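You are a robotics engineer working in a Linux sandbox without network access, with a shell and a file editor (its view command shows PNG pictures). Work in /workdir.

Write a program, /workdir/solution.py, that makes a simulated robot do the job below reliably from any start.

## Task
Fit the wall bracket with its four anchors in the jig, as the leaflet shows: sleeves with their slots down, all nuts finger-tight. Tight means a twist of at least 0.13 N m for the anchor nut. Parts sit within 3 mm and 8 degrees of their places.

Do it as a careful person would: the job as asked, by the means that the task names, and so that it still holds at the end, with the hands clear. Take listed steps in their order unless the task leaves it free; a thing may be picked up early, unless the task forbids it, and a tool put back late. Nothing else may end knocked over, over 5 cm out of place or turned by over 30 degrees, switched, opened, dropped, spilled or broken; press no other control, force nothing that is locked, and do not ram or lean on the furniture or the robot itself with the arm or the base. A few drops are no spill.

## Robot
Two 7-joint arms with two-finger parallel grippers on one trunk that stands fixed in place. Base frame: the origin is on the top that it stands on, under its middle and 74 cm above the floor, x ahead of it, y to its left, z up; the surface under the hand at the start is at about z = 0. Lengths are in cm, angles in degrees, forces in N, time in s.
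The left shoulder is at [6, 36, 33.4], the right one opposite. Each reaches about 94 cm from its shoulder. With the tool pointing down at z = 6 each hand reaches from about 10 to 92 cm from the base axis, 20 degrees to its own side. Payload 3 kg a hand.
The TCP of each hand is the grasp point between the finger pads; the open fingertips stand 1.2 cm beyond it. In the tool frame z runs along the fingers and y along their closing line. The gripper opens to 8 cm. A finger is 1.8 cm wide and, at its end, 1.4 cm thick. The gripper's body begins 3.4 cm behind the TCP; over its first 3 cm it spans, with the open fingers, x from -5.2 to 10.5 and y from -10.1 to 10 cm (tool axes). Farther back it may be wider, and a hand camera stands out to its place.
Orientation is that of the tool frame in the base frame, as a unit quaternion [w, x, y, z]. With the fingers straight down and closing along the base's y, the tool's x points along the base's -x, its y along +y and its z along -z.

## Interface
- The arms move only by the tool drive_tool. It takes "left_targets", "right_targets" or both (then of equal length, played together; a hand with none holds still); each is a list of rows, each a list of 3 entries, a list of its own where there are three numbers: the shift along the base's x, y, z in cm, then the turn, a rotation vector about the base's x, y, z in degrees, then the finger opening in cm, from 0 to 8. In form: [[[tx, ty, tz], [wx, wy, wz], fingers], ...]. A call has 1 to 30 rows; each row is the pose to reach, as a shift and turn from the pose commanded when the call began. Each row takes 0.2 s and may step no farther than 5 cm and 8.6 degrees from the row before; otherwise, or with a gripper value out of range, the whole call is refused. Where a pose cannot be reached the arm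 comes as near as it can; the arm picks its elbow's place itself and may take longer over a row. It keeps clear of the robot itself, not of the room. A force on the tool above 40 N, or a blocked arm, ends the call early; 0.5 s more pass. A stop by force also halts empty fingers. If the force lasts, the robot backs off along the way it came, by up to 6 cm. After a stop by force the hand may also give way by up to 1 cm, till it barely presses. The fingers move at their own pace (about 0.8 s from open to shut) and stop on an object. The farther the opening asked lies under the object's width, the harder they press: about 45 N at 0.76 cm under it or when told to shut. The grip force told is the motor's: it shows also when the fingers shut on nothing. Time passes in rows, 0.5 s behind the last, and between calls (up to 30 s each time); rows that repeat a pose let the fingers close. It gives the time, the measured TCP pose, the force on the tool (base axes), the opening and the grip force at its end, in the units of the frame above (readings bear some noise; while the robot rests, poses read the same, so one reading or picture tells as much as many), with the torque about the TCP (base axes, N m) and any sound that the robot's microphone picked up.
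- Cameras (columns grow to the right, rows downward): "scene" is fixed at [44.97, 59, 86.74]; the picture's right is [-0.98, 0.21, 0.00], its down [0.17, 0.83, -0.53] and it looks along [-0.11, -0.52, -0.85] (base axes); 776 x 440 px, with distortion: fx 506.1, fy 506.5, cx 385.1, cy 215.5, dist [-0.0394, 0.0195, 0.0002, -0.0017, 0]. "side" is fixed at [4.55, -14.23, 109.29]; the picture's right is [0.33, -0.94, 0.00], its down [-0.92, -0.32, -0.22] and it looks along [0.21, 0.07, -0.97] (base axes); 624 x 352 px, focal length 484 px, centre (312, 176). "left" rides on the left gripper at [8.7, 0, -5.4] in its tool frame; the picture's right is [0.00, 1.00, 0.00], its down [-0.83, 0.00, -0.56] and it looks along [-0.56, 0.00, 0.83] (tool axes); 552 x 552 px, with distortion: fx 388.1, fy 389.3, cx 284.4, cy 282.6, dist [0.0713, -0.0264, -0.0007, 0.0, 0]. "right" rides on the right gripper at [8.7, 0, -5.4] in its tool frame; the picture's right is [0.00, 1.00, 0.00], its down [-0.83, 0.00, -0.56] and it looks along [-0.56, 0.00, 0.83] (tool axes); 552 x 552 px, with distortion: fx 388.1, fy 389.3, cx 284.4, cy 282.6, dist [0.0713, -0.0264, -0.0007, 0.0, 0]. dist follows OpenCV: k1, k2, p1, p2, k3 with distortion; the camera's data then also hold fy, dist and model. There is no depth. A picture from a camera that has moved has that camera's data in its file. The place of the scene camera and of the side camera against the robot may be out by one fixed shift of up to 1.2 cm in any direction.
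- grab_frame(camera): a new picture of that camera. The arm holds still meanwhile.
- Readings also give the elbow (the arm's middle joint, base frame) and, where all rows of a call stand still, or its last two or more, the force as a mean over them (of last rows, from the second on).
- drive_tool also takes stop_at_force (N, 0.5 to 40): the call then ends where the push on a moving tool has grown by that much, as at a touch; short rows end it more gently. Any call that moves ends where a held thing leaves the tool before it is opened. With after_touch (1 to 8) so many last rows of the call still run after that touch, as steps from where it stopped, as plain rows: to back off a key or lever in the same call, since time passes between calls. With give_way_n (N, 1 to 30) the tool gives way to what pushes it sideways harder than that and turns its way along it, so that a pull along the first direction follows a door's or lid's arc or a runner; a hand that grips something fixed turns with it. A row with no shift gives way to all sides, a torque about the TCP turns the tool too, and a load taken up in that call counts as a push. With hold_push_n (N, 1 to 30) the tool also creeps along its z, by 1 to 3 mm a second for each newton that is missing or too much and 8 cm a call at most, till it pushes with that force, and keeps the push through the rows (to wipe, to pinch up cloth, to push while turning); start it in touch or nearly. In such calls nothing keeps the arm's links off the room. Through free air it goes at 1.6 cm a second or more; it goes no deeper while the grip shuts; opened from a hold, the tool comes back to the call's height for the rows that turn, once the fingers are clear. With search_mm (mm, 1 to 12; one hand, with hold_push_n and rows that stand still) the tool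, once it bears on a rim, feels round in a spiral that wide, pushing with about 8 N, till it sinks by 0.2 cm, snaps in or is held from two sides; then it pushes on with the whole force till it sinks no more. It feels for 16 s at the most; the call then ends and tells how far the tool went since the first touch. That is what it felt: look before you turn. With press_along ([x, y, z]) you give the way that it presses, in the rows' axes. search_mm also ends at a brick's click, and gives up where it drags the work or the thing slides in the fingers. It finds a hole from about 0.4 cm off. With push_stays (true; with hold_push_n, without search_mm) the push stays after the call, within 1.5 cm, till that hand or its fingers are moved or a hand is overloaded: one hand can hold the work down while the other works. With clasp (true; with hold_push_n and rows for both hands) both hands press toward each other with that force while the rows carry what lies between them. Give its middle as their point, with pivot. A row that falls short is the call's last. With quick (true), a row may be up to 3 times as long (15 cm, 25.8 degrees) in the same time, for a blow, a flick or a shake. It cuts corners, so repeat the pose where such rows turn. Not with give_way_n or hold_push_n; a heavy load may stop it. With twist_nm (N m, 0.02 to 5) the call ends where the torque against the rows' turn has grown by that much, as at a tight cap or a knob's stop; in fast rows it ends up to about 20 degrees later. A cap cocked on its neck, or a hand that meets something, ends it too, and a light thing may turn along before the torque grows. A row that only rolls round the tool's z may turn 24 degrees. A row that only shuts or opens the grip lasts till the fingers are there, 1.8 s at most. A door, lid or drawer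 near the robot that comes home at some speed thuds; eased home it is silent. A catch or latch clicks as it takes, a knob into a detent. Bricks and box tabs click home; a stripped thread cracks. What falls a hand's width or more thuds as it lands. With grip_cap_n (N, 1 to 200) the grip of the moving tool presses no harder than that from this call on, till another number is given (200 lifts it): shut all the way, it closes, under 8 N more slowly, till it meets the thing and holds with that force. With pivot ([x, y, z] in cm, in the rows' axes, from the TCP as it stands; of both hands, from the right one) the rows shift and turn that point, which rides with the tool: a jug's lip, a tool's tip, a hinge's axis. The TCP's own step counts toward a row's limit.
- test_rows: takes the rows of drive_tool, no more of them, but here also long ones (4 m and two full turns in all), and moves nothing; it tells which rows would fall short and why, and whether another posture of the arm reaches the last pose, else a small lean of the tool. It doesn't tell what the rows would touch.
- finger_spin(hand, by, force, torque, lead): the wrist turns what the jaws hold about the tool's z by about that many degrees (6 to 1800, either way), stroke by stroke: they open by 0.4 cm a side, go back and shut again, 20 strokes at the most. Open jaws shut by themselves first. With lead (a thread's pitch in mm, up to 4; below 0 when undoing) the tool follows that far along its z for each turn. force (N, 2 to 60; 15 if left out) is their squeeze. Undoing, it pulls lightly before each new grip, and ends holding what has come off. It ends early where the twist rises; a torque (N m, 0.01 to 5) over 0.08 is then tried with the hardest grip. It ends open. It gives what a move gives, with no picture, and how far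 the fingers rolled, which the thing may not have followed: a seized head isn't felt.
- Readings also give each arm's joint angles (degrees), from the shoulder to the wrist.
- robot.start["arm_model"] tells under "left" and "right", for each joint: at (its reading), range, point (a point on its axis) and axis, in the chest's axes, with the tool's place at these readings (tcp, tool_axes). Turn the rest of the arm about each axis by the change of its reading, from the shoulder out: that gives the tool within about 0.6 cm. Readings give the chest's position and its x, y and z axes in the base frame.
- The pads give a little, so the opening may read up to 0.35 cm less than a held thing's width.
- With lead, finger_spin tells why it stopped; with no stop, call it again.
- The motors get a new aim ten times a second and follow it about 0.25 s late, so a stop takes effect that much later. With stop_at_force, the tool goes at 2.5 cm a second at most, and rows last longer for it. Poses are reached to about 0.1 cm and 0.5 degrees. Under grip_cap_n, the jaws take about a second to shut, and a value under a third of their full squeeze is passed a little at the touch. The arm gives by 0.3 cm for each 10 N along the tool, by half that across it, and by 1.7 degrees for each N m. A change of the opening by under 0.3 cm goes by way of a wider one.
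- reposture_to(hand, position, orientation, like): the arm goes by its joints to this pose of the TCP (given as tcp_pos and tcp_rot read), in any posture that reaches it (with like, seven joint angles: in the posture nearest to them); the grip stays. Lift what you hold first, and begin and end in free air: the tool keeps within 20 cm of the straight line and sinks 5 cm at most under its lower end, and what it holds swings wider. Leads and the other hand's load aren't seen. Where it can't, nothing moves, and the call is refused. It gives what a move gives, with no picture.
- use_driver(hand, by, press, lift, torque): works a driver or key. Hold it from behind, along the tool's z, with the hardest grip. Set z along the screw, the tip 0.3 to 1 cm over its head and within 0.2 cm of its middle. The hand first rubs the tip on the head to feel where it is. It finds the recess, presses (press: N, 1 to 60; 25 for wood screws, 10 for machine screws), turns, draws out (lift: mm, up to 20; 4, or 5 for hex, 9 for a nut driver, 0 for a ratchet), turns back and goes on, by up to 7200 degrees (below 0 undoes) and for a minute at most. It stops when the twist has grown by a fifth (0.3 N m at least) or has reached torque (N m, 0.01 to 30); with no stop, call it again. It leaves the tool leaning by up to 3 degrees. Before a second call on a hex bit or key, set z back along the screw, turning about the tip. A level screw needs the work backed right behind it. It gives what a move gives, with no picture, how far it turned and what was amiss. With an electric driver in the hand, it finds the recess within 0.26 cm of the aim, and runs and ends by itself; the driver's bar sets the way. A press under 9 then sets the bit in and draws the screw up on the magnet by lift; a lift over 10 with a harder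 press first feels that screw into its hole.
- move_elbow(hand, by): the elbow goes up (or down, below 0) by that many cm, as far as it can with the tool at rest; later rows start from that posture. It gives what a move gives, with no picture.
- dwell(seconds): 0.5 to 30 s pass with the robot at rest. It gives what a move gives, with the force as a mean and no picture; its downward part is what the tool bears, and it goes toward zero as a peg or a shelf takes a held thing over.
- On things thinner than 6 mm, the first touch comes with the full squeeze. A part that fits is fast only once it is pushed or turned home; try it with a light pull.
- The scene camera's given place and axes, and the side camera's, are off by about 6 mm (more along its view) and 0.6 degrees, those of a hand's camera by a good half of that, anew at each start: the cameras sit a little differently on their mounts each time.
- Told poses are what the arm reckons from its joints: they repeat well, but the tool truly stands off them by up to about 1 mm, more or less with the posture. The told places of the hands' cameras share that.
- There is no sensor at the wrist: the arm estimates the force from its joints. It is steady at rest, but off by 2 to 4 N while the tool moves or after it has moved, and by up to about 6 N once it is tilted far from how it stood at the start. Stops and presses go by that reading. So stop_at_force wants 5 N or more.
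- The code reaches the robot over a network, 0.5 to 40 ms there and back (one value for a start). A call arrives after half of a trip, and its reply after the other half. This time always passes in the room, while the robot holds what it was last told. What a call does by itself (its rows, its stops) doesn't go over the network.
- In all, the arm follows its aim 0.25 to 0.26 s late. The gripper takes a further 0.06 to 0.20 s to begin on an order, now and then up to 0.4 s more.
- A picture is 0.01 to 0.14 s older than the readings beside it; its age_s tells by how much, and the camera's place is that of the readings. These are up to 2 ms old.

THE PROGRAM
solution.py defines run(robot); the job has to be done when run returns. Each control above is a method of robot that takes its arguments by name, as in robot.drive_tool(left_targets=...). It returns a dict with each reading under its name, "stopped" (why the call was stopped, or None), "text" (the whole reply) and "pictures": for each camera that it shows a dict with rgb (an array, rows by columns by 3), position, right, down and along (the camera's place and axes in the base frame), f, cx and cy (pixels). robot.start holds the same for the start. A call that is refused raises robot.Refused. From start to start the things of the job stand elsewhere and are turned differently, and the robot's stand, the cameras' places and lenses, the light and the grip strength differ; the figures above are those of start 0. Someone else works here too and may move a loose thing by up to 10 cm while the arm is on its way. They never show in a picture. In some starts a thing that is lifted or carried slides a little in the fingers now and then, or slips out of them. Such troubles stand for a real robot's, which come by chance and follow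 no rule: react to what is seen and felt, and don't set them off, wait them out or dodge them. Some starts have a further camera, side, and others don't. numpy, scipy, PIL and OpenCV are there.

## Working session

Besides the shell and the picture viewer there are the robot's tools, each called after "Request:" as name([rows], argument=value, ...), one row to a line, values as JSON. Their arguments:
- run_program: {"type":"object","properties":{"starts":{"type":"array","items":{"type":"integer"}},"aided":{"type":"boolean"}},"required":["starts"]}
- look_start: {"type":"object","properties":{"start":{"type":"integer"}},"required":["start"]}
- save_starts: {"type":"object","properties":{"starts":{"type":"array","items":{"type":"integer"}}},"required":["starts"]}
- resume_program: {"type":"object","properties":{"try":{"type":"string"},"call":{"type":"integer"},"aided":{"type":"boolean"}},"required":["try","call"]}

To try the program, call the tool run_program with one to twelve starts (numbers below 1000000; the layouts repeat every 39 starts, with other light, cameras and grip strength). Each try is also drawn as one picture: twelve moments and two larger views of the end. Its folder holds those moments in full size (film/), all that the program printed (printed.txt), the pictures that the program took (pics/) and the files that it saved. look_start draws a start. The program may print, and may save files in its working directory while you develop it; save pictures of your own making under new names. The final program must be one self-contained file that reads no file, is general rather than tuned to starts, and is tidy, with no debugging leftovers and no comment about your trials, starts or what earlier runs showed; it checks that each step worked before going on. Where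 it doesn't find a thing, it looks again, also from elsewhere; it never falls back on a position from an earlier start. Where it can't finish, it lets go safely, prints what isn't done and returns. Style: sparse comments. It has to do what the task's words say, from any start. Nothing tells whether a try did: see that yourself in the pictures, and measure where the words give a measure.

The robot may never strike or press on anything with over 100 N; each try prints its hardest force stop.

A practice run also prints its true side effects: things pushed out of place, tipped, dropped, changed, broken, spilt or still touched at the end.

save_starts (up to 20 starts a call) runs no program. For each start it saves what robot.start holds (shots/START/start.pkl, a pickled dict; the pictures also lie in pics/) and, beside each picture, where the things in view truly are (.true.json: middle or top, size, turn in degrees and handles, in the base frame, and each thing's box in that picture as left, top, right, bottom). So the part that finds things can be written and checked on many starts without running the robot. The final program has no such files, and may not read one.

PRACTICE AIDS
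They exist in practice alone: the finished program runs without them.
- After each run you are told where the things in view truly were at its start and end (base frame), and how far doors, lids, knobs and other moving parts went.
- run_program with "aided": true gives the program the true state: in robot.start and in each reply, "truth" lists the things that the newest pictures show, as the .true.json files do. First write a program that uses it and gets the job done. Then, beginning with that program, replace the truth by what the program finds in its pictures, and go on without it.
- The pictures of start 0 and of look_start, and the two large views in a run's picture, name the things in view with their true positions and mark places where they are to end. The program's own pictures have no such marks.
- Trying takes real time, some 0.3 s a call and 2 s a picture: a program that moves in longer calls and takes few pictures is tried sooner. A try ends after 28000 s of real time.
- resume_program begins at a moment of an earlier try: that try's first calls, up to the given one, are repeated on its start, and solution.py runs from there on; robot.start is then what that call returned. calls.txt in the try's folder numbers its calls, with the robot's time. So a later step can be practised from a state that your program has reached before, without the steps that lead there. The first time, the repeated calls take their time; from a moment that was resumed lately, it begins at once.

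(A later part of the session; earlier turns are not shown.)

Request:
run_program(starts=[444,445,449,461,462,466,431,448,458,459,436,432], aided=true)

```text
start 444: the program ran to its end; ended at 1442 s after 978 calls; force stops 0; side effects: none; picture: runs/024_start444/film.png
truly, at the start (base frame, cm): wall bracket middle [41.9, -7.4, 2.3], turned -167.0 degrees; anchor bolt middle [27.7, 48.4, 5.9], turned -94.0 degrees; slotted sleeve middle [17.7, 51.8, 3.0], turned -72.0 degrees; anchor washer middle [29.3, -1.0, 2.1], turned -88.0 degrees; anchor bolt middle [27.0, 43.5, 5.9], turned -77.0 degrees; slotted sleeve middle [15.3, 43.0, 3.0], turned 64.0 degrees; anchor washer middle [29.5, -6.0, 2.1], turned -88.0 degrees; anchor bolt middle [26.3, 38.5, 5.9], turned -110.0 degrees; slotted sleeve middle [41.8, 55.3, 3.0], turned -112.0 degrees; anchor washer middle [29.7, -11.0, 2.1], turned -88.0 degrees; anchor bolt middle [25.6, 33.6, 5.9], turned -65.0 degrees; slotted sleeve middle [26.7, 60.5, 3.0], turned -32.0 degrees; anchor washer middle [29.9, -16.0, 2.1], turned -88.0 degrees; anchor nut middle [16.9, 6.4, 0.5], turned -83.0 degrees; anchor nut middle [26.1, 21.5, 1.7], turned -153.0 degrees; anchor nut middle [33.6, 20.8, 1.7], turned 40.0 degrees
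truly, at the end (base frame, cm): wall bracket middle [32.1, 18.0, 11.1], turned -90.0 degrees; anchor bolt middle [28.8, 23.2, 5.9], turned -148.0 degrees; slotted sleeve middle [28.8, 23.1, 5.8], turned 169.0 degrees; anchor washer middle [35.2, 12.8, 9.3], turned -64.0 degrees; anchor bolt middle [28.8, 12.8, 5.9], turned 31.0 degrees; slotted sleeve middle [28.8, 12.8, 5.8], turned -55.0 degrees; anchor washer middle [35.2, 23.2, 9.3], turned -108.0 degrees; anchor bolt middle [35.2, 12.8, 5.9], turned -97.0 degrees; slotted sleeve middle [35.2, 23.2, 5.8], turned 178.0 degrees; anchor washer middle [28.9, 23.2, 9.3], turned -104.0 degrees; anchor bolt middle [35.2, 23.2, 5.9], turned -97.0 degrees; slotted sleeve middle [35.2, 12.8, 5.8], turned -158.0 degrees; anchor washer middle [28.9, 12.8, 9.3], turned -108.0 degrees; anchor nut middle [16.9, 6.6, 0.5], turned -83.0 degrees; anchor nut middle [35.2, 12.8, 10.0], turned 46.0 degrees; anchor nut middle [35.2, 23.2, 10.0], turned -111.0 degrees
Trying again: a bolt did not go into its place
END 'enough' 15

start 445: the program ran to its end; ended at 864 s after 564 calls; force stops 0; side effects: none; picture: runs/024_start445/film.png
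truly, at the start (base frame, cm): wall bracket middle [40.8, 2.9, 2.3], turned -3.0 degrees; anchor bolt middle [19.3, 47.7, 5.9], turned -69.0 degrees; slotted sleeve middle [42.1, 42.4, 3.0], turned -82.0 degrees; anchor washer middle [16.5, 6.0, 2.1], turned -78.0 degrees; anchor bolt middle [20.8, 42.9, 5.9], turned -52.0 degrees; slotted sleeve middle [23.3, 23.6, 3.0], turned -163.0 degrees; anchor washer middle [17.5, 1.1, 2.1], turned -78.0 degrees; anchor bolt middle [22.3, 38.2, 5.9], turned -85.0 degrees; slotted sleeve middle [23.7, 16.8, 3.0], turned 154.0 degrees; anchor washer middle [18.5, -3.8, 2.1], turned -78.0 degrees; anchor bolt middle [23.8, 33.4, 5.9], turned -40.0 degrees; slotted sleeve middle [19.9, 22.9, 3.0], turned 26.0 degrees; anchor washer middle [19.5, -8.7, 2.1], turned -78.0 degrees; anchor nut middle [17.4, 13.8, 0.5], turned -102.0 degrees; anchor nut middle [28.7, -19.0, 0.5], turned 93.0 degrees; anchor nut middle [31.9, 20.9, 1.7], turned 121.0 degrees
truly, at the end (base frame, cm): wall bracket middle [40.8, 2.9, 2.3], turned -3.0 degrees; anchor bolt middle [28.8, 23.2, 5.9], turned 148.0 degrees; slotted sleeve middle [42.1, 42.4, 3.0], turned -82.0 degrees; anchor washer middle [16.5, 6.0, 2.1], turned -78.0 degrees; anchor bolt middle [32.2, 19.6, 5.9], turned -147.0 degrees; slotted sleeve middle [23.3, 23.6, 3.0], turned -163.0 degrees; anchor washer middle [17.5, 1.1, 2.1], turned -78.0 degrees; anchor bolt middle [35.2, 12.8, 5.9], turned -88.0 degrees; slotted sleeve middle [23.7, 16.8, 3.0], turned 154.0 degrees; anchor washer middle [18.5, -3.8, 2.1], turned -78.0 degrees; anchor bolt middle [35.1, 23.2, 5.9], turned -89.0 degrees; slotted sleeve middle [19.9, 22.9, 3.0], turned 26.0 degrees; anchor washer middle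 [19.5, -8.7, 2.1], turned -78.0 degrees; anchor nut middle [17.4, 13.8, 0.5], turned -102.0 degrees; anchor nut middle [28.7, -19.0, 0.5], turned 93.0 degrees; anchor nut middle [27.9, 0.0, 0.5], turned 90.0 degrees
Trying again: the fingers met something on the way to a bolt
Trying again: a bolt was not found
Trying again: a bolt was not found
Trying again: a bolt was not found
Trying again: a bolt was not found
END 'stuck' 3

start 449: the program ran to its end; ended at 1603 s after 1127 calls; force stops 0; side effects: none; picture: runs/024_start449/film.png
truly, at the start (base frame, cm): wall bracket middle [53.5, -20.9, 2.3], turned -27.0 degrees; anchor bolt middle [23.4, 38.0, 5.9], turned -113.0 degrees; slotted sleeve middle [40.7, 39.6, 3.0], turned -122.0 degrees; anchor washer middle [21.2, -12.5, 2.1], turned -82.0 degrees; anchor bolt middle [21.2, 33.5, 5.9], turned -96.0 degrees; slotted sleeve middle [41.6, 22.2, 0.8], turned 101.0 degrees; anchor washer middle [21.9, -17.4, 2.1], turned -82.0 degrees; anchor bolt middle [18.9, 29.1, 5.9], turned -129.0 degrees; slotted sleeve middle [30.5, 48.2, 3.0], turned 133.0 degrees; anchor washer middle [22.6, -22.4, 2.1], turned -82.0 degrees; anchor bolt middle [16.7, 24.6, 5.9], turned -84.0 degrees; slotted sleeve middle [22.5, 4.0, 3.0], turned -65.0 degrees; anchor washer middle [23.3, -27.3, 2.1], turned -82.0 degrees; anchor nut middle [52.1, -9.0, 0.5], turned -134.0 degrees; anchor nut middle [36.5, -19.5, 0.5], turned -3.0 degrees; anchor nut middle [20.8, 10.4, 0.5], turned -132.0 degrees
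truly, at the end (base frame, cm): wall bracket middle [32.0, 8.0, 11.1], turned 90.0 degrees; anchor bolt middle [35.2, 2.8, 5.9], turned -97.0 degrees; slotted sleeve middle [35.2, 2.8, 5.8], turned 93.0 degrees; anchor washer middle [28.7, 2.9, 9.3], turned -87.0 degrees; anchor bolt middle [28.8, 13.2, 5.9], turned -31.0 degrees; slotted sleeve middle [28.7, 2.8, 5.8], turned 95.0 degrees; anchor washer middle [35.2, 13.2, 9.3], turned -83.0 degrees; anchor bolt middle [28.8, 2.8, 5.9], turned -150.0 degrees; slotted sleeve middle [28.8, 13.1, 5.8], turned 33.0 degrees; anchor washer middle [35.2, 2.8, 9.3], turned -61.0 degrees; anchor bolt middle [35.2, 13.2, 5.9], turned -97.0 degrees; slotted sleeve middle [35.2, 13.2, 5.8], turned -92.0 degrees; anchor washer middle [28.8, 13.2, 9.3], turned -82.0 degrees; anchor nut middle [35.2, 13.2, 10.0], turned -112.0 degrees; anchor nut middle [36.5, -19.5, 0.5], turned -3.0 degrees; anchor nut middle [20.1, 11.0, 0.5], turned -131.0 degrees
Trying again: a bolt slipped out of the fingers
Trying again: a bracket is no longer where it was
Trying again: a washer slipped out of the fingers
END 'enough' 15

start 461: the program ran to its end; ended at 1688 s after 1176 calls; force stops 0; side effects: none; picture: runs/024_start461/film.png
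truly, at the start (base frame, cm): wall bracket middle [44.5, -17.0, 2.3], turned -1.0 degrees; anchor bolt middle [21.3, 41.7, 5.9], turned -70.0 degrees; slotted sleeve middle [44.7, 40.7, 0.8], turned -66.0 degrees; anchor washer middle [27.7, -9.2, 2.1], turned -77.0 degrees; anchor bolt middle [22.7, 36.9, 5.9], turned -53.0 degrees; slotted sleeve middle [45.9, 27.3, 3.0], turned 128.0 degrees; anchor washer middle [28.9, -14.1, 2.1], turned -77.0 degrees; anchor bolt middle [24.1, 32.1, 5.9], turned -86.0 degrees; slotted sleeve middle [23.0, 48.6, 3.0], turned 57.0 degrees; anchor washer middle [30.0, -19.0, 2.1], turned -77.0 degrees; anchor bolt middle [25.5, 27.3, 5.9], turned -41.0 degrees; slotted sleeve middle [32.9, 7.3, 4.2], turned 117.0 degrees; anchor washer middle [31.2, -23.8, 2.1], turned -77.0 degrees; anchor nut middle [20.0, 7.7, 0.5], turned -53.0 degrees; anchor nut middle [1.9, -10.7, 0.5], turned -78.0 degrees; anchor nut middle [35.1, -31.6, 0.5], turned 72.0 degrees
truly, at the end (base frame, cm): wall bracket middle [32.1, 8.1, 11.1], turned 90.0 degrees; anchor bolt middle [28.8, 2.8, 5.9], turned 29.0 degrees; slotted sleeve middle [28.8, 2.7, 5.8], turned 35.0 degrees; anchor washer middle [35.2, 2.8, 9.3], turned 17.0 degrees; anchor bolt middle [35.2, 13.2, 5.9], turned -97.0 degrees; slotted sleeve middle [35.2, 2.8, 5.8], turned 63.0 degrees; anchor washer middle [35.2, 13.3, 9.3], turned -96.0 degrees; anchor bolt middle [35.2, 2.8, 5.9], turned -157.0 degrees; slotted sleeve middle [28.7, 13.2, 5.8], turned 36.0 degrees; anchor washer middle [28.8, 13.2, 9.3], turned -17.0 degrees; anchor bolt middle [28.8, 13.2, 5.9], turned -150.0 degrees; slotted sleeve middle [35.2, 13.2, 5.8], turned -13.0 degrees; anchor washer middle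 [28.8, 2.8, 9.3], turned -76.0 degrees; anchor nut middle [35.2, 2.8, 10.0], turned -151.0 degrees; anchor nut middle [1.9, -10.7, 0.5], turned -78.0 degrees; anchor nut middle [35.2, 13.2, 10.0], turned -72.0 degrees
Trying again: a sleeve cannot be brought to its place as it is held
Trying again: a sleeve is not in its place
END 'enough' 15

start 462: the program ran to its end; ended at 1015 s after 670 calls; force stops 0; side effects: wb bolt2 is still touched; picture: runs/024_start462/film.png
truly, at the start (base frame, cm): wall bracket middle [41.7, -27.1, 2.3], turned 176.0 degrees; anchor bolt middle [17.2, 15.1, 5.9], turned -101.0 degrees; slotted sleeve middle [47.6, 2.9, 3.0], turned 27.0 degrees; anchor washer middle [28.6, -29.6, 2.1], turned -88.0 degrees; anchor bolt middle [15.9, 10.3, 5.9], turned -84.0 degrees; slotted sleeve middle [32.9, -8.3, 4.2], turned 66.0 degrees; anchor washer middle [28.8, -34.6, 2.1], turned -88.0 degrees; anchor bolt middle [14.7, 5.5, 5.9], turned -117.0 degrees; slotted sleeve middle [43.7, 24.6, 3.0], turned -163.0 degrees; anchor washer middle [29.0, -39.6, 2.1], turned -88.0 degrees; anchor bolt middle [13.4, 0.6, 5.9], turned -72.0 degrees; slotted sleeve middle [38.8, 14.3, 0.8], turned 88.0 degrees; anchor washer middle [29.2, -44.6, 2.1], turned -88.0 degrees; anchor nut middle [39.9, -52.5, 0.5], turned 115.0 degrees; anchor nut middle [18.3, -8.8, 0.5], turned -51.0 degrees; anchor nut middle [22.3, -15.5, 0.5], turned 140.0 degrees
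truly, at the end (base frame, cm): wall bracket middle [41.7, -27.1, 2.3], turned 176.0 degrees; anchor bolt middle [28.9, -6.8, 5.9], turned 150.0 degrees; slotted sleeve middle [47.6, 2.9, 3.0], turned 27.0 degrees; anchor washer middle [28.6, -29.6, 2.1], turned -88.0 degrees; anchor bolt middle [35.2, -17.2, 5.9], turned -89.0 degrees; slotted sleeve middle [24.0, 6.0, 3.0], turned -30.0 degrees; anchor washer middle [28.8, -34.6, 2.1], turned -88.0 degrees; anchor bolt middle [9.7, 6.7, 2.5], turned -85.0 degrees; slotted sleeve middle [43.7, 24.6, 3.0], turned -163.0 degrees; anchor washer middle [29.0, -39.6, 2.1], turned -88.0 degrees; anchor bolt middle [35.1, -6.8, 5.9], turned -30.0 degrees; slotted sleeve middle [38.8, 14.3, 0.8], turned 88.0 degrees; anchor washer middle [29.2, -44.6, 2.1], turned -88.0 degrees; anchor nut middle [39.9, -52.5, 0.5], turned 115.0 degrees; anchor nut middle [18.3, -8.8, 0.5], turned -51.0 degrees; anchor nut middle [39.9, 7.9, 0.5], turned 149.0 degrees
Trying again: a bolt is no longer where it was
Trying again: no hand can get at a bolt
Trying again: no hand can get at a bolt
Trying again: a bolt is no longer where it was
Trying again: a bolt is no longer where it was
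Trying again: the fingers did not get hold of a bolt
END 'stuck' 3

start 466: the program ran to its end; ended at 1048 s after 635 calls; force stops 0; side effects: none; picture: runs/024_start466/film.png
truly, at the start (base frame, cm): wall bracket middle [51.3, -29.9, 2.3], turned 164.0 degrees; anchor bolt middle [24.6, 30.4, 5.9], turned -117.0 degrees; slotted sleeve middle [28.3, 38.6, 3.0], turned -171.0 degrees; anchor washer middle [29.1, -20.0, 2.1], turned -90.0 degrees; anchor bolt middle [22.1, 26.1, 5.9], turned -100.0 degrees; slotted sleeve middle [39.3, 38.8, 0.8], turned -171.0 degrees; anchor washer middle [29.1, -25.0, 2.1], turned -90.0 degrees; anchor bolt middle [19.5, 21.9, 5.9], turned -133.0 degrees; slotted sleeve middle [48.1, -5.1, 3.0], turned -99.0 degrees; anchor washer middle [29.1, -30.0, 2.1], turned -90.0 degrees; anchor bolt middle [16.9, 17.6, 5.9], turned -88.0 degrees; slotted sleeve middle [27.2, -12.7, 3.0], turned 87.0 degrees; anchor washer middle [29.1, -35.0, 2.1], turned -90.0 degrees; anchor nut middle [30.0, 0.3, 1.7], turned 101.0 degrees; anchor nut middle [35.2, -32.1, 0.5], turned -62.0 degrees; anchor nut middle [17.8, -16.5, 0.5], turned 128.0 degrees
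truly, at the end (base frame, cm): wall bracket middle [51.3, -29.9, 2.3], turned 164.0 degrees; anchor bolt middle [28.8, 3.2, 5.9], turned -149.0 degrees; slotted sleeve middle [28.3, 38.6, 3.0], turned -171.0 degrees; anchor washer middle [29.1, -20.0, 2.1], turned -90.0 degrees; anchor bolt middle [35.2, -7.2, 5.9], turned -152.0 degrees; slotted sleeve middle [39.3, 38.8, 0.8], turned -171.0 degrees; anchor washer middle [29.1, -25.0, 2.1], turned -90.0 degrees; anchor bolt middle [35.2, 3.2, 5.9], turned -150.0 degrees; slotted sleeve middle [48.1, -5.1, 3.0], turned -99.0 degrees; anchor washer middle [29.1, -30.0, 2.1], turned -90.0 degrees; anchor bolt middle [28.6, -8.3, 2.9], turned 180.0 degrees; slotted sleeve middle [27.2, -12.7, 3.0], turned 87.0 degrees; anchor washer middle [29.1, -35.0, 2.1], turned -90.0 degrees; anchor nut middle [46.0, 10.0, 0.5], turned 150.0 degrees; anchor nut middle [35.2, -32.1, 0.5], turned -62.0 degrees; anchor nut middle [17.8, -16.5, 0.5], turned 128.0 degrees
Trying again: a bolt slipped out of the fingers
Trying again: a bolt is no longer where it was
Trying again: a bolt did not go into its place
Trying again: a bolt did not go into its place
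Trying again: a bolt is not in its place
END 'stuck' 4

start 431: the program ran to its end; ended at 1184 s after 784 calls; force stops 0; side effects: none; picture: runs/024_start431/film.png
truly, at the start (base frame, cm): wall bracket middle [39.9, -21.5, 2.3], turned -94.0 degrees; anchor bolt middle [18.1, 22.7, 5.9], turned -96.0 degrees; slotted sleeve middle [28.9, 10.5, 3.0], turned -85.0 degrees; anchor washer middle [30.1, -21.3, 2.1], turned -92.0 degrees; anchor bolt middle [17.2, 17.7, 5.9], turned -79.0 degrees; slotted sleeve middle [22.7, 38.3, 3.0], turned 61.0 degrees; anchor washer middle [29.9, -26.3, 2.1], turned -92.0 degrees; anchor bolt middle [16.4, 12.8, 5.9], turned -112.0 degrees; slotted sleeve middle [32.5, -5.8, 4.2], turned -48.0 degrees; anchor washer middle [29.7, -31.3, 2.1], turned -92.0 degrees; anchor bolt middle [15.5, 7.9, 5.9], turned -67.0 degrees; slotted sleeve middle [37.6, 9.0, 3.0], turned -51.0 degrees; anchor washer middle [29.5, -36.3, 2.1], turned -92.0 degrees; anchor nut middle [19.5, -14.1, 0.5], turned -160.0 degrees; anchor nut middle [31.6, 5.0, 1.7], turned -3.0 degrees; anchor nut middle [33.2, 0.5, 1.7], turned 168.0 degrees
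truly, at the end (base frame, cm): wall bracket middle [39.9, -21.5, 2.3], turned -94.0 degrees; anchor bolt middle [35.2, -7.2, 5.9], turned 150.0 degrees; slotted sleeve middle [28.9, 10.5, 3.0], turned -85.0 degrees; anchor washer middle [30.1, -21.3, 2.1], turned -92.0 degrees; anchor bolt middle [35.3, 3.2, 5.9], turned -90.0 degrees; slotted sleeve middle [22.7, 38.3, 3.0], turned 61.0 degrees; anchor washer middle [29.9, -26.3, 2.1], turned -92.0 degrees; anchor bolt middle [35.5, -0.6, 5.9], turned -61.0 degrees; slotted sleeve middle [44.0, 40.0, 3.0], turned 54.0 degrees; anchor washer middle [29.7, -31.3, 2.1], turned -92.0 degrees; anchor bolt middle [28.8, 3.2, 5.9], turned -151.0 degrees; slotted sleeve middle [46.0, 48.1, 3.0], turned -26.0 degrees; anchor washer middle [29.5, -36.3, 2.1], turned -92.0 degrees; anchor nut middle [19.5, -14.1, 0.5], turned -160.0 degrees; anchor nut middle [49.9, -20.1, 1.0], turned -1.0 degrees; anchor nut middle [51.9, 44.0, 0.5], turned 149.0 degrees
Trying again: a nut slipped out of the fingers
Trying again: a bolt slipped out of the fingers
Trying again: a bolt slipped out of the fingers
Trying again: a bolt is no longer where it was
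Trying again: a bolt was not found
Trying again: a bolt was not found
Trying again: a bolt was not found
Trying again: a bolt was not found
Trying again: a bolt was not found
END 'stuck' 3

start 448: the program ran to its end; ended at 841 s after 589 calls; force stops 0; side effects: none; picture: runs/024_start448/film.png
truly, at the start (base frame, cm): wall bracket middle [42.3, -43.3, 2.3], turned -65.0 degrees; anchor bolt middle [19.6, 20.8, 5.9], turned -118.0 degrees; slotted sleeve middle [32.2, -6.7, 4.2], turned 56.0 degrees; anchor washer middle [22.9, -32.2, 2.1], turned -86.0 degrees; anchor bolt middle [17.0, 16.6, 5.9], turned -101.0 degrees; slotted sleeve middle [26.2, 0.1, 3.0], turned -127.0 degrees; anchor washer middle [23.3, -37.2, 2.1], turned -86.0 degrees; anchor bolt middle [14.3, 12.4, 5.9], turned -134.0 degrees; slotted sleeve middle [20.5, -4.1, 3.0], turned 6.0 degrees; anchor washer middle [23.6, -42.2, 2.1], turned -86.0 degrees; anchor bolt middle [11.6, 8.2, 5.9], turned -89.0 degrees; slotted sleeve middle [16.9, -3.5, 3.0], turned 45.0 degrees; anchor washer middle [24.0, -47.1, 2.1], turned -86.0 degrees; anchor nut middle [32.8, -14.8, 1.7], turned 148.0 degrees; anchor nut middle [22.1, -10.5, 0.5], turned 123.0 degrees; anchor nut middle [17.4, -13.2, 0.5], turned -153.0 degrees
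truly, at the end (base frame, cm): wall bracket middle [42.3, -43.3, 2.3], turned -65.0 degrees; anchor bolt middle [35.3, -6.8, 5.9], turned -151.0 degrees; slotted sleeve middle [28.0, 9.9, 3.0], turned 86.0 degrees; anchor washer middle [22.9, -32.2, 2.1], turned -86.0 degrees; anchor bolt middle [31.3, -9.8, 5.9], turned 168.0 degrees; slotted sleeve middle [26.2, 0.1, 3.0], turned -127.0 degrees; anchor washer middle [23.3, -37.2, 2.1], turned -86.0 degrees; anchor bolt middle [35.2, -17.2, 5.9], turned -150.0 degrees; slotted sleeve middle [20.5, -4.1, 3.0], turned 6.0 degrees; anchor washer middle [23.6, -42.2, 2.1], turned -86.0 degrees; anchor bolt middle [28.8, -6.8, 5.9], turned -149.0 degrees; slotted sleeve middle [16.9, -3.5, 3.0], turned 45.0 degrees; anchor washer middle [24.0, -47.1, 2.1], turned -86.0 degrees; anchor nut middle [43.9, 22.0, 0.5], turned 150.0 degrees; anchor nut middle [22.1, -10.5, 0.5], turned 123.0 degrees; anchor nut middle [17.4, -13.2, 0.5], turned -153.0 degrees
Trying again: the fingers met something on the way to a nut
Trying again: the fingers met something on the way to a nut
Trying again: the fingers met something on the way to a nut
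Trying again: the fingers met something on the way to a nut
Trying again: a bolt was not found
Trying again: a bolt was not found
Trying again: a bolt was not found
Trying again: a bolt was not found
Trying again: a bolt was not found
END 'stuck' 3

start 458: the program ran to its end; ended at 1553 s after 1050 calls; force stops 0; side effects: none; picture: runs/024_start458/film.png
truly, at the start (base frame, cm): wall bracket middle [41.9, -15.5, 2.3], turned 80.0 degrees; anchor bolt middle [23.0, 53.4, 5.9], turned -78.0 degrees; slotted sleeve middle [31.5, 25.4, 4.2], turned 171.0 degrees; anchor washer middle [28.2, 2.0, 2.1], turned -99.0 degrees; anchor bolt middle [23.7, 48.4, 5.9], turned -61.0 degrees; slotted sleeve middle [30.6, 37.7, 3.0], turned 60.0 degrees; anchor washer middle [27.4, -2.9, 2.1], turned -99.0 degrees; anchor bolt middle [24.3, 43.5, 5.9], turned -94.0 degrees; slotted sleeve middle [41.5, 18.0, 3.0], turned -73.0 degrees; anchor washer middle [26.6, -7.9, 2.1], turned -99.0 degrees; anchor bolt middle [25.0, 38.5, 5.9], turned -49.0 degrees; slotted sleeve middle [16.9, 35.1, 3.0], turned 72.0 degrees; anchor washer middle [25.8, -12.8, 2.1], turned -99.0 degrees; anchor nut middle [49.6, -4.5, 0.5], turned 120.0 degrees; anchor nut middle [8.5, -17.8, 0.5], turned -16.0 degrees; anchor nut middle [29.9, -23.0, 0.5], turned -37.0 degrees
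truly, at the end (base frame, cm): wall bracket middle [32.0, 18.0, 11.1], turned 89.0 degrees; anchor bolt middle [28.8, 23.2, 5.9], turned -151.0 degrees; slotted sleeve middle [35.3, 23.2, 5.8], turned -155.0 degrees; anchor washer middle [28.8, 23.2, 9.3], turned -59.0 degrees; anchor bolt middle [28.8, 12.8, 5.9], turned 150.0 degrees; slotted sleeve middle [28.8, 12.8, 5.8], turned -8.0 degrees; anchor washer middle [35.2, 23.2, 9.3], turned -59.0 degrees; anchor bolt middle [35.2, 12.8, 5.9], turned -97.0 degrees; slotted sleeve middle [35.3, 12.8, 5.8], turned -140.0 degrees; anchor washer middle [28.9, 12.8, 9.3], turned -101.0 degrees; anchor bolt middle [35.2, 23.2, 5.9], turned -36.0 degrees; slotted sleeve middle [28.7, 23.2, 5.8], turned -126.0 degrees; anchor washer middle [35.3, 12.8, 9.3], turned -79.0 degrees; anchor nut middle [35.2, 23.2, 10.0], turned -55.0 degrees; anchor nut middle [8.5, -17.8, 0.5], turned -16.0 degrees; anchor nut middle [29.9, -23.0, 0.5], turned -37.0 degrees
Trying again: a bracket is no longer where it was
END 'enough' 15

start 459: the program ran to its end; ended at 1352 s after 944 calls; force stops 0; side effects: none; picture: runs/024_start459/film.png
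truly, at the start (base frame, cm): wall bracket middle [42.3, -25.7, 2.3], turned 4.0 degrees; anchor bolt middle [15.3, 14.3, 5.9], turned -92.0 degrees; slotted sleeve middle [34.5, 1.2, 3.0], turned -161.0 degrees; anchor washer middle [23.4, -31.9, 2.1], turned -84.0 degrees; anchor bolt middle [14.7, 9.3, 5.9], turned -75.0 degrees; slotted sleeve middle [30.1, -14.2, 4.2], turned -114.0 degrees; anchor washer middle [23.9, -36.9, 2.1], turned -84.0 degrees; anchor bolt middle [14.2, 4.3, 5.9], turned -108.0 degrees; slotted sleeve middle [30.9, 7.6, 3.0], turned -105.0 degrees; anchor washer middle [24.4, -41.9, 2.1], turned -84.0 degrees; anchor bolt middle [13.7, -0.6, 5.9], turned -63.0 degrees; slotted sleeve middle [46.8, 6.9, 3.0], turned 33.0 degrees; anchor washer middle [24.9, -46.8, 2.1], turned -84.0 degrees; anchor nut middle [44.6, -42.0, 0.5], turned 91.0 degrees; anchor nut middle [16.2, -25.2, 0.5], turned 120.0 degrees; anchor nut middle [40.2, -39.6, 0.5], turned 31.0 degrees
truly, at the end (base frame, cm): wall bracket middle [41.4, -24.2, 3.5], turned 89.0 degrees; anchor bolt middle [35.2, -17.2, 5.9], turned -92.0 degrees; slotted sleeve middle [28.8, -17.2, 5.8], turned 165.0 degrees; anchor washer middle [23.4, -31.9, 2.1], turned -84.0 degrees; anchor bolt middle [28.8, -17.3, 5.9], turned -91.0 degrees; slotted sleeve middle [35.2, -6.8, 5.8], turned -157.0 degrees; anchor washer middle [23.9, -36.9, 2.1], turned -84.0 degrees; anchor bolt middle [28.8, -6.8, 5.9], turned -149.0 degrees; slotted sleeve middle [28.8, -6.8, 5.8], turned -85.0 degrees; anchor washer middle [24.4, -41.9, 2.1], turned -84.0 degrees; anchor bolt middle [35.2, -6.8, 5.9], turned -31.0 degrees; slotted sleeve middle [35.2, -17.2, 5.8], turned -21.0 degrees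; anchor washer middle [24.9, -46.8, 2.1], turned -84.0 degrees; anchor nut middle [44.6, -42.0, 0.5], turned 91.0 degrees; anchor nut middle [25.6, -25.3, 0.5], turned 122.0 degrees; anchor nut middle [40.2, -39.6, 0.5], turned 31.0 degrees
Trying again: a nut is no longer where it was
Trying again: a sleeve slipped out of the fingers
Trying again: a sleeve slipped out of the fingers
Trying again: a sleeve slipped out of the fingers
Trying again: a bracket was not found
Trying again: a bracket was not found
Trying again: a bracket was not found
Trying again: a bracket was not found
END 'stuck' 8

start 436: the program ran to its end; ended at 720 s after 502 calls; force stops 0; side effects: none; picture: runs/024_start436/film.png
truly, at the start (base frame, cm): wall bracket middle [43.2, -28.9, 2.3], turned -177.0 degrees; anchor bolt middle [22.0, 37.0, 5.9], turned -80.0 degrees; slotted sleeve middle [37.7, 30.9, 3.0], turned -151.0 degrees; anchor washer middle [24.8, -13.6, 2.1], turned -69.0 degrees; anchor bolt middle [22.5, 32.0, 5.9], turned -63.0 degrees; slotted sleeve middle [14.0, 23.9, 3.0], turned 27.0 degrees; anchor washer middle [26.6, -18.2, 2.1], turned -69.0 degrees; anchor bolt middle [23.0, 27.0, 5.9], turned -96.0 degrees; slotted sleeve middle [25.9, 16.0, 3.0], turned 116.0 degrees; anchor washer middle [28.4, -22.9, 2.1], turned -69.0 degrees; anchor bolt middle [23.5, 22.1, 5.9], turned -51.0 degrees; slotted sleeve middle [39.5, 15.2, 3.0], turned 177.0 degrees; anchor washer middle [30.2, -27.6, 2.1], turned -69.0 degrees; anchor nut middle [27.8, 1.8, 1.7], turned 26.0 degrees; anchor nut middle [15.9, 4.3, 0.5], turned -113.0 degrees; anchor nut middle [4.4, -14.1, 0.5], turned -8.0 degrees
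truly, at the end (base frame, cm): wall bracket middle [27.6, -8.6, 6.8], turned -83.0 degrees; anchor bolt middle [23.4, -2.4, 5.9], turned -30.0 degrees; slotted sleeve middle [30.2, 8.2, 5.8], turned 169.0 degrees; anchor washer middle [24.8, -13.6, 2.1], turned -69.0 degrees; anchor bolt middle [23.8, 8.3, 5.9], turned -90.0 degrees; slotted sleeve middle [23.4, -2.4, 5.9], turned 44.0 degrees; anchor washer middle [26.6, -18.2, 2.1], turned -69.0 degrees; anchor bolt middle [31.7, -2.9, 5.8], turned -148.0 degrees; slotted sleeve middle [23.8, 8.3, 5.8], turned 96.0 degrees; anchor washer middle [28.4, -22.9, 2.1], turned -69.0 degrees; anchor bolt middle [30.2, 8.2, 5.9], turned -90.0 degrees; slotted sleeve middle [31.8, -2.9, 5.8], turned 140.0 degrees; anchor washer middle [30.2, -27.6, 2.1], turned -69.0 degrees; anchor nut middle [37.0, -13.0, 0.5], turned 30.0 degrees; anchor nut middle [15.9, 4.3, 0.5], turned -113.0 degrees; anchor nut middle [4.4, -14.1, 0.5], turned -8.0 degrees
Trying again: a bolt was not found
Trying again: a bolt was not found
Trying again: a bolt was not found
Trying again: a bolt was not found
END 'stuck' 6

start 432: the program ran to its end; ended at 1457 s after 952 calls; force stops 0; side effects: wb sleeve2 on the floor; picture: runs/024_start432/film.png
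truly, at the start (base frame, cm): wall bracket middle [42.6, -8.4, 2.3], turned -77.0 degrees; anchor bolt middle [20.0, 49.1, 5.9], turned -78.0 degrees; slotted sleeve middle [47.7, 26.3, 3.0], turned 11.0 degrees; anchor washer middle [15.7, 7.6, 2.1], turned -86.0 degrees; anchor bolt middle [20.7, 44.1, 5.9], turned -61.0 degrees; slotted sleeve middle [18.0, 24.9, 3.0], turned -108.0 degrees; anchor washer middle [16.1, 2.6, 2.1], turned -86.0 degrees; anchor bolt middle [21.4, 39.2, 5.9], turned -94.0 degrees; slotted sleeve middle [35.0, 48.9, 3.0], turned -57.0 degrees; anchor washer middle [16.5, -2.4, 2.1], turned -86.0 degrees; anchor bolt middle [22.1, 34.2, 5.9], turned -49.0 degrees; slotted sleeve middle [47.6, 13.2, 3.0], turned 118.0 degrees; anchor washer middle [16.9, -7.4, 2.1], turned -86.0 degrees; anchor nut middle [30.9, 6.3, 0.8], turned 165.0 degrees; anchor nut middle [23.4, -20.2, 0.5], turned -166.0 degrees; anchor nut middle [22.4, 8.7, 0.5], turned -77.0 degrees
truly, at the end (base frame, cm): wall bracket middle [42.6, -8.4, 2.3], turned -77.0 degrees; anchor bolt middle [28.8, 12.8, 5.9], turned -90.0 degrees; slotted sleeve middle [35.2, 12.9, 5.8], turned 91.0 degrees; anchor washer middle [15.7, 7.6, 2.1], turned -86.0 degrees; anchor bolt middle [35.2, 12.8, 5.9], turned -29.0 degrees; slotted sleeve middle [28.7, 23.2, 5.8], turned -49.0 degrees; anchor washer middle [16.1, 2.6, 2.1], turned -86.0 degrees; anchor bolt middle [35.2, 23.2, 5.9], turned -90.0 degrees; slotted sleeve middle [-14.2, 60.1, -73.2], turned 75.0 degrees; anchor washer middle [16.5, -2.4, 2.1], turned -86.0 degrees; anchor bolt middle [28.8, 23.2, 5.9], turned -91.0 degrees; slotted sleeve middle [35.1, 23.2, 5.8], turned 140.0 degrees; anchor washer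 middle [16.9, -7.4, 2.1], turned -86.0 degrees; anchor nut middle [23.9, 0.2, 0.5], turned 119.0 degrees; anchor nut middle [23.4, -20.2, 0.5], turned -166.0 degrees; anchor nut middle [22.4, 8.7, 0.5], turned -77.0 degrees
Trying again: a bolt is no longer where it was
Trying again: a bolt is no longer where it was
Trying again: a bolt is no longer where it was
Trying again: a bolt slipped out of the fingers
Trying again: a bolt did not go into its place
Trying again: a sleeve was not found
Trying again: a sleeve was not found
Trying again: a sleeve was not found
Trying again: a sleeve was not found
Trying again: a sleeve was not found
END 'stuck' 7
```

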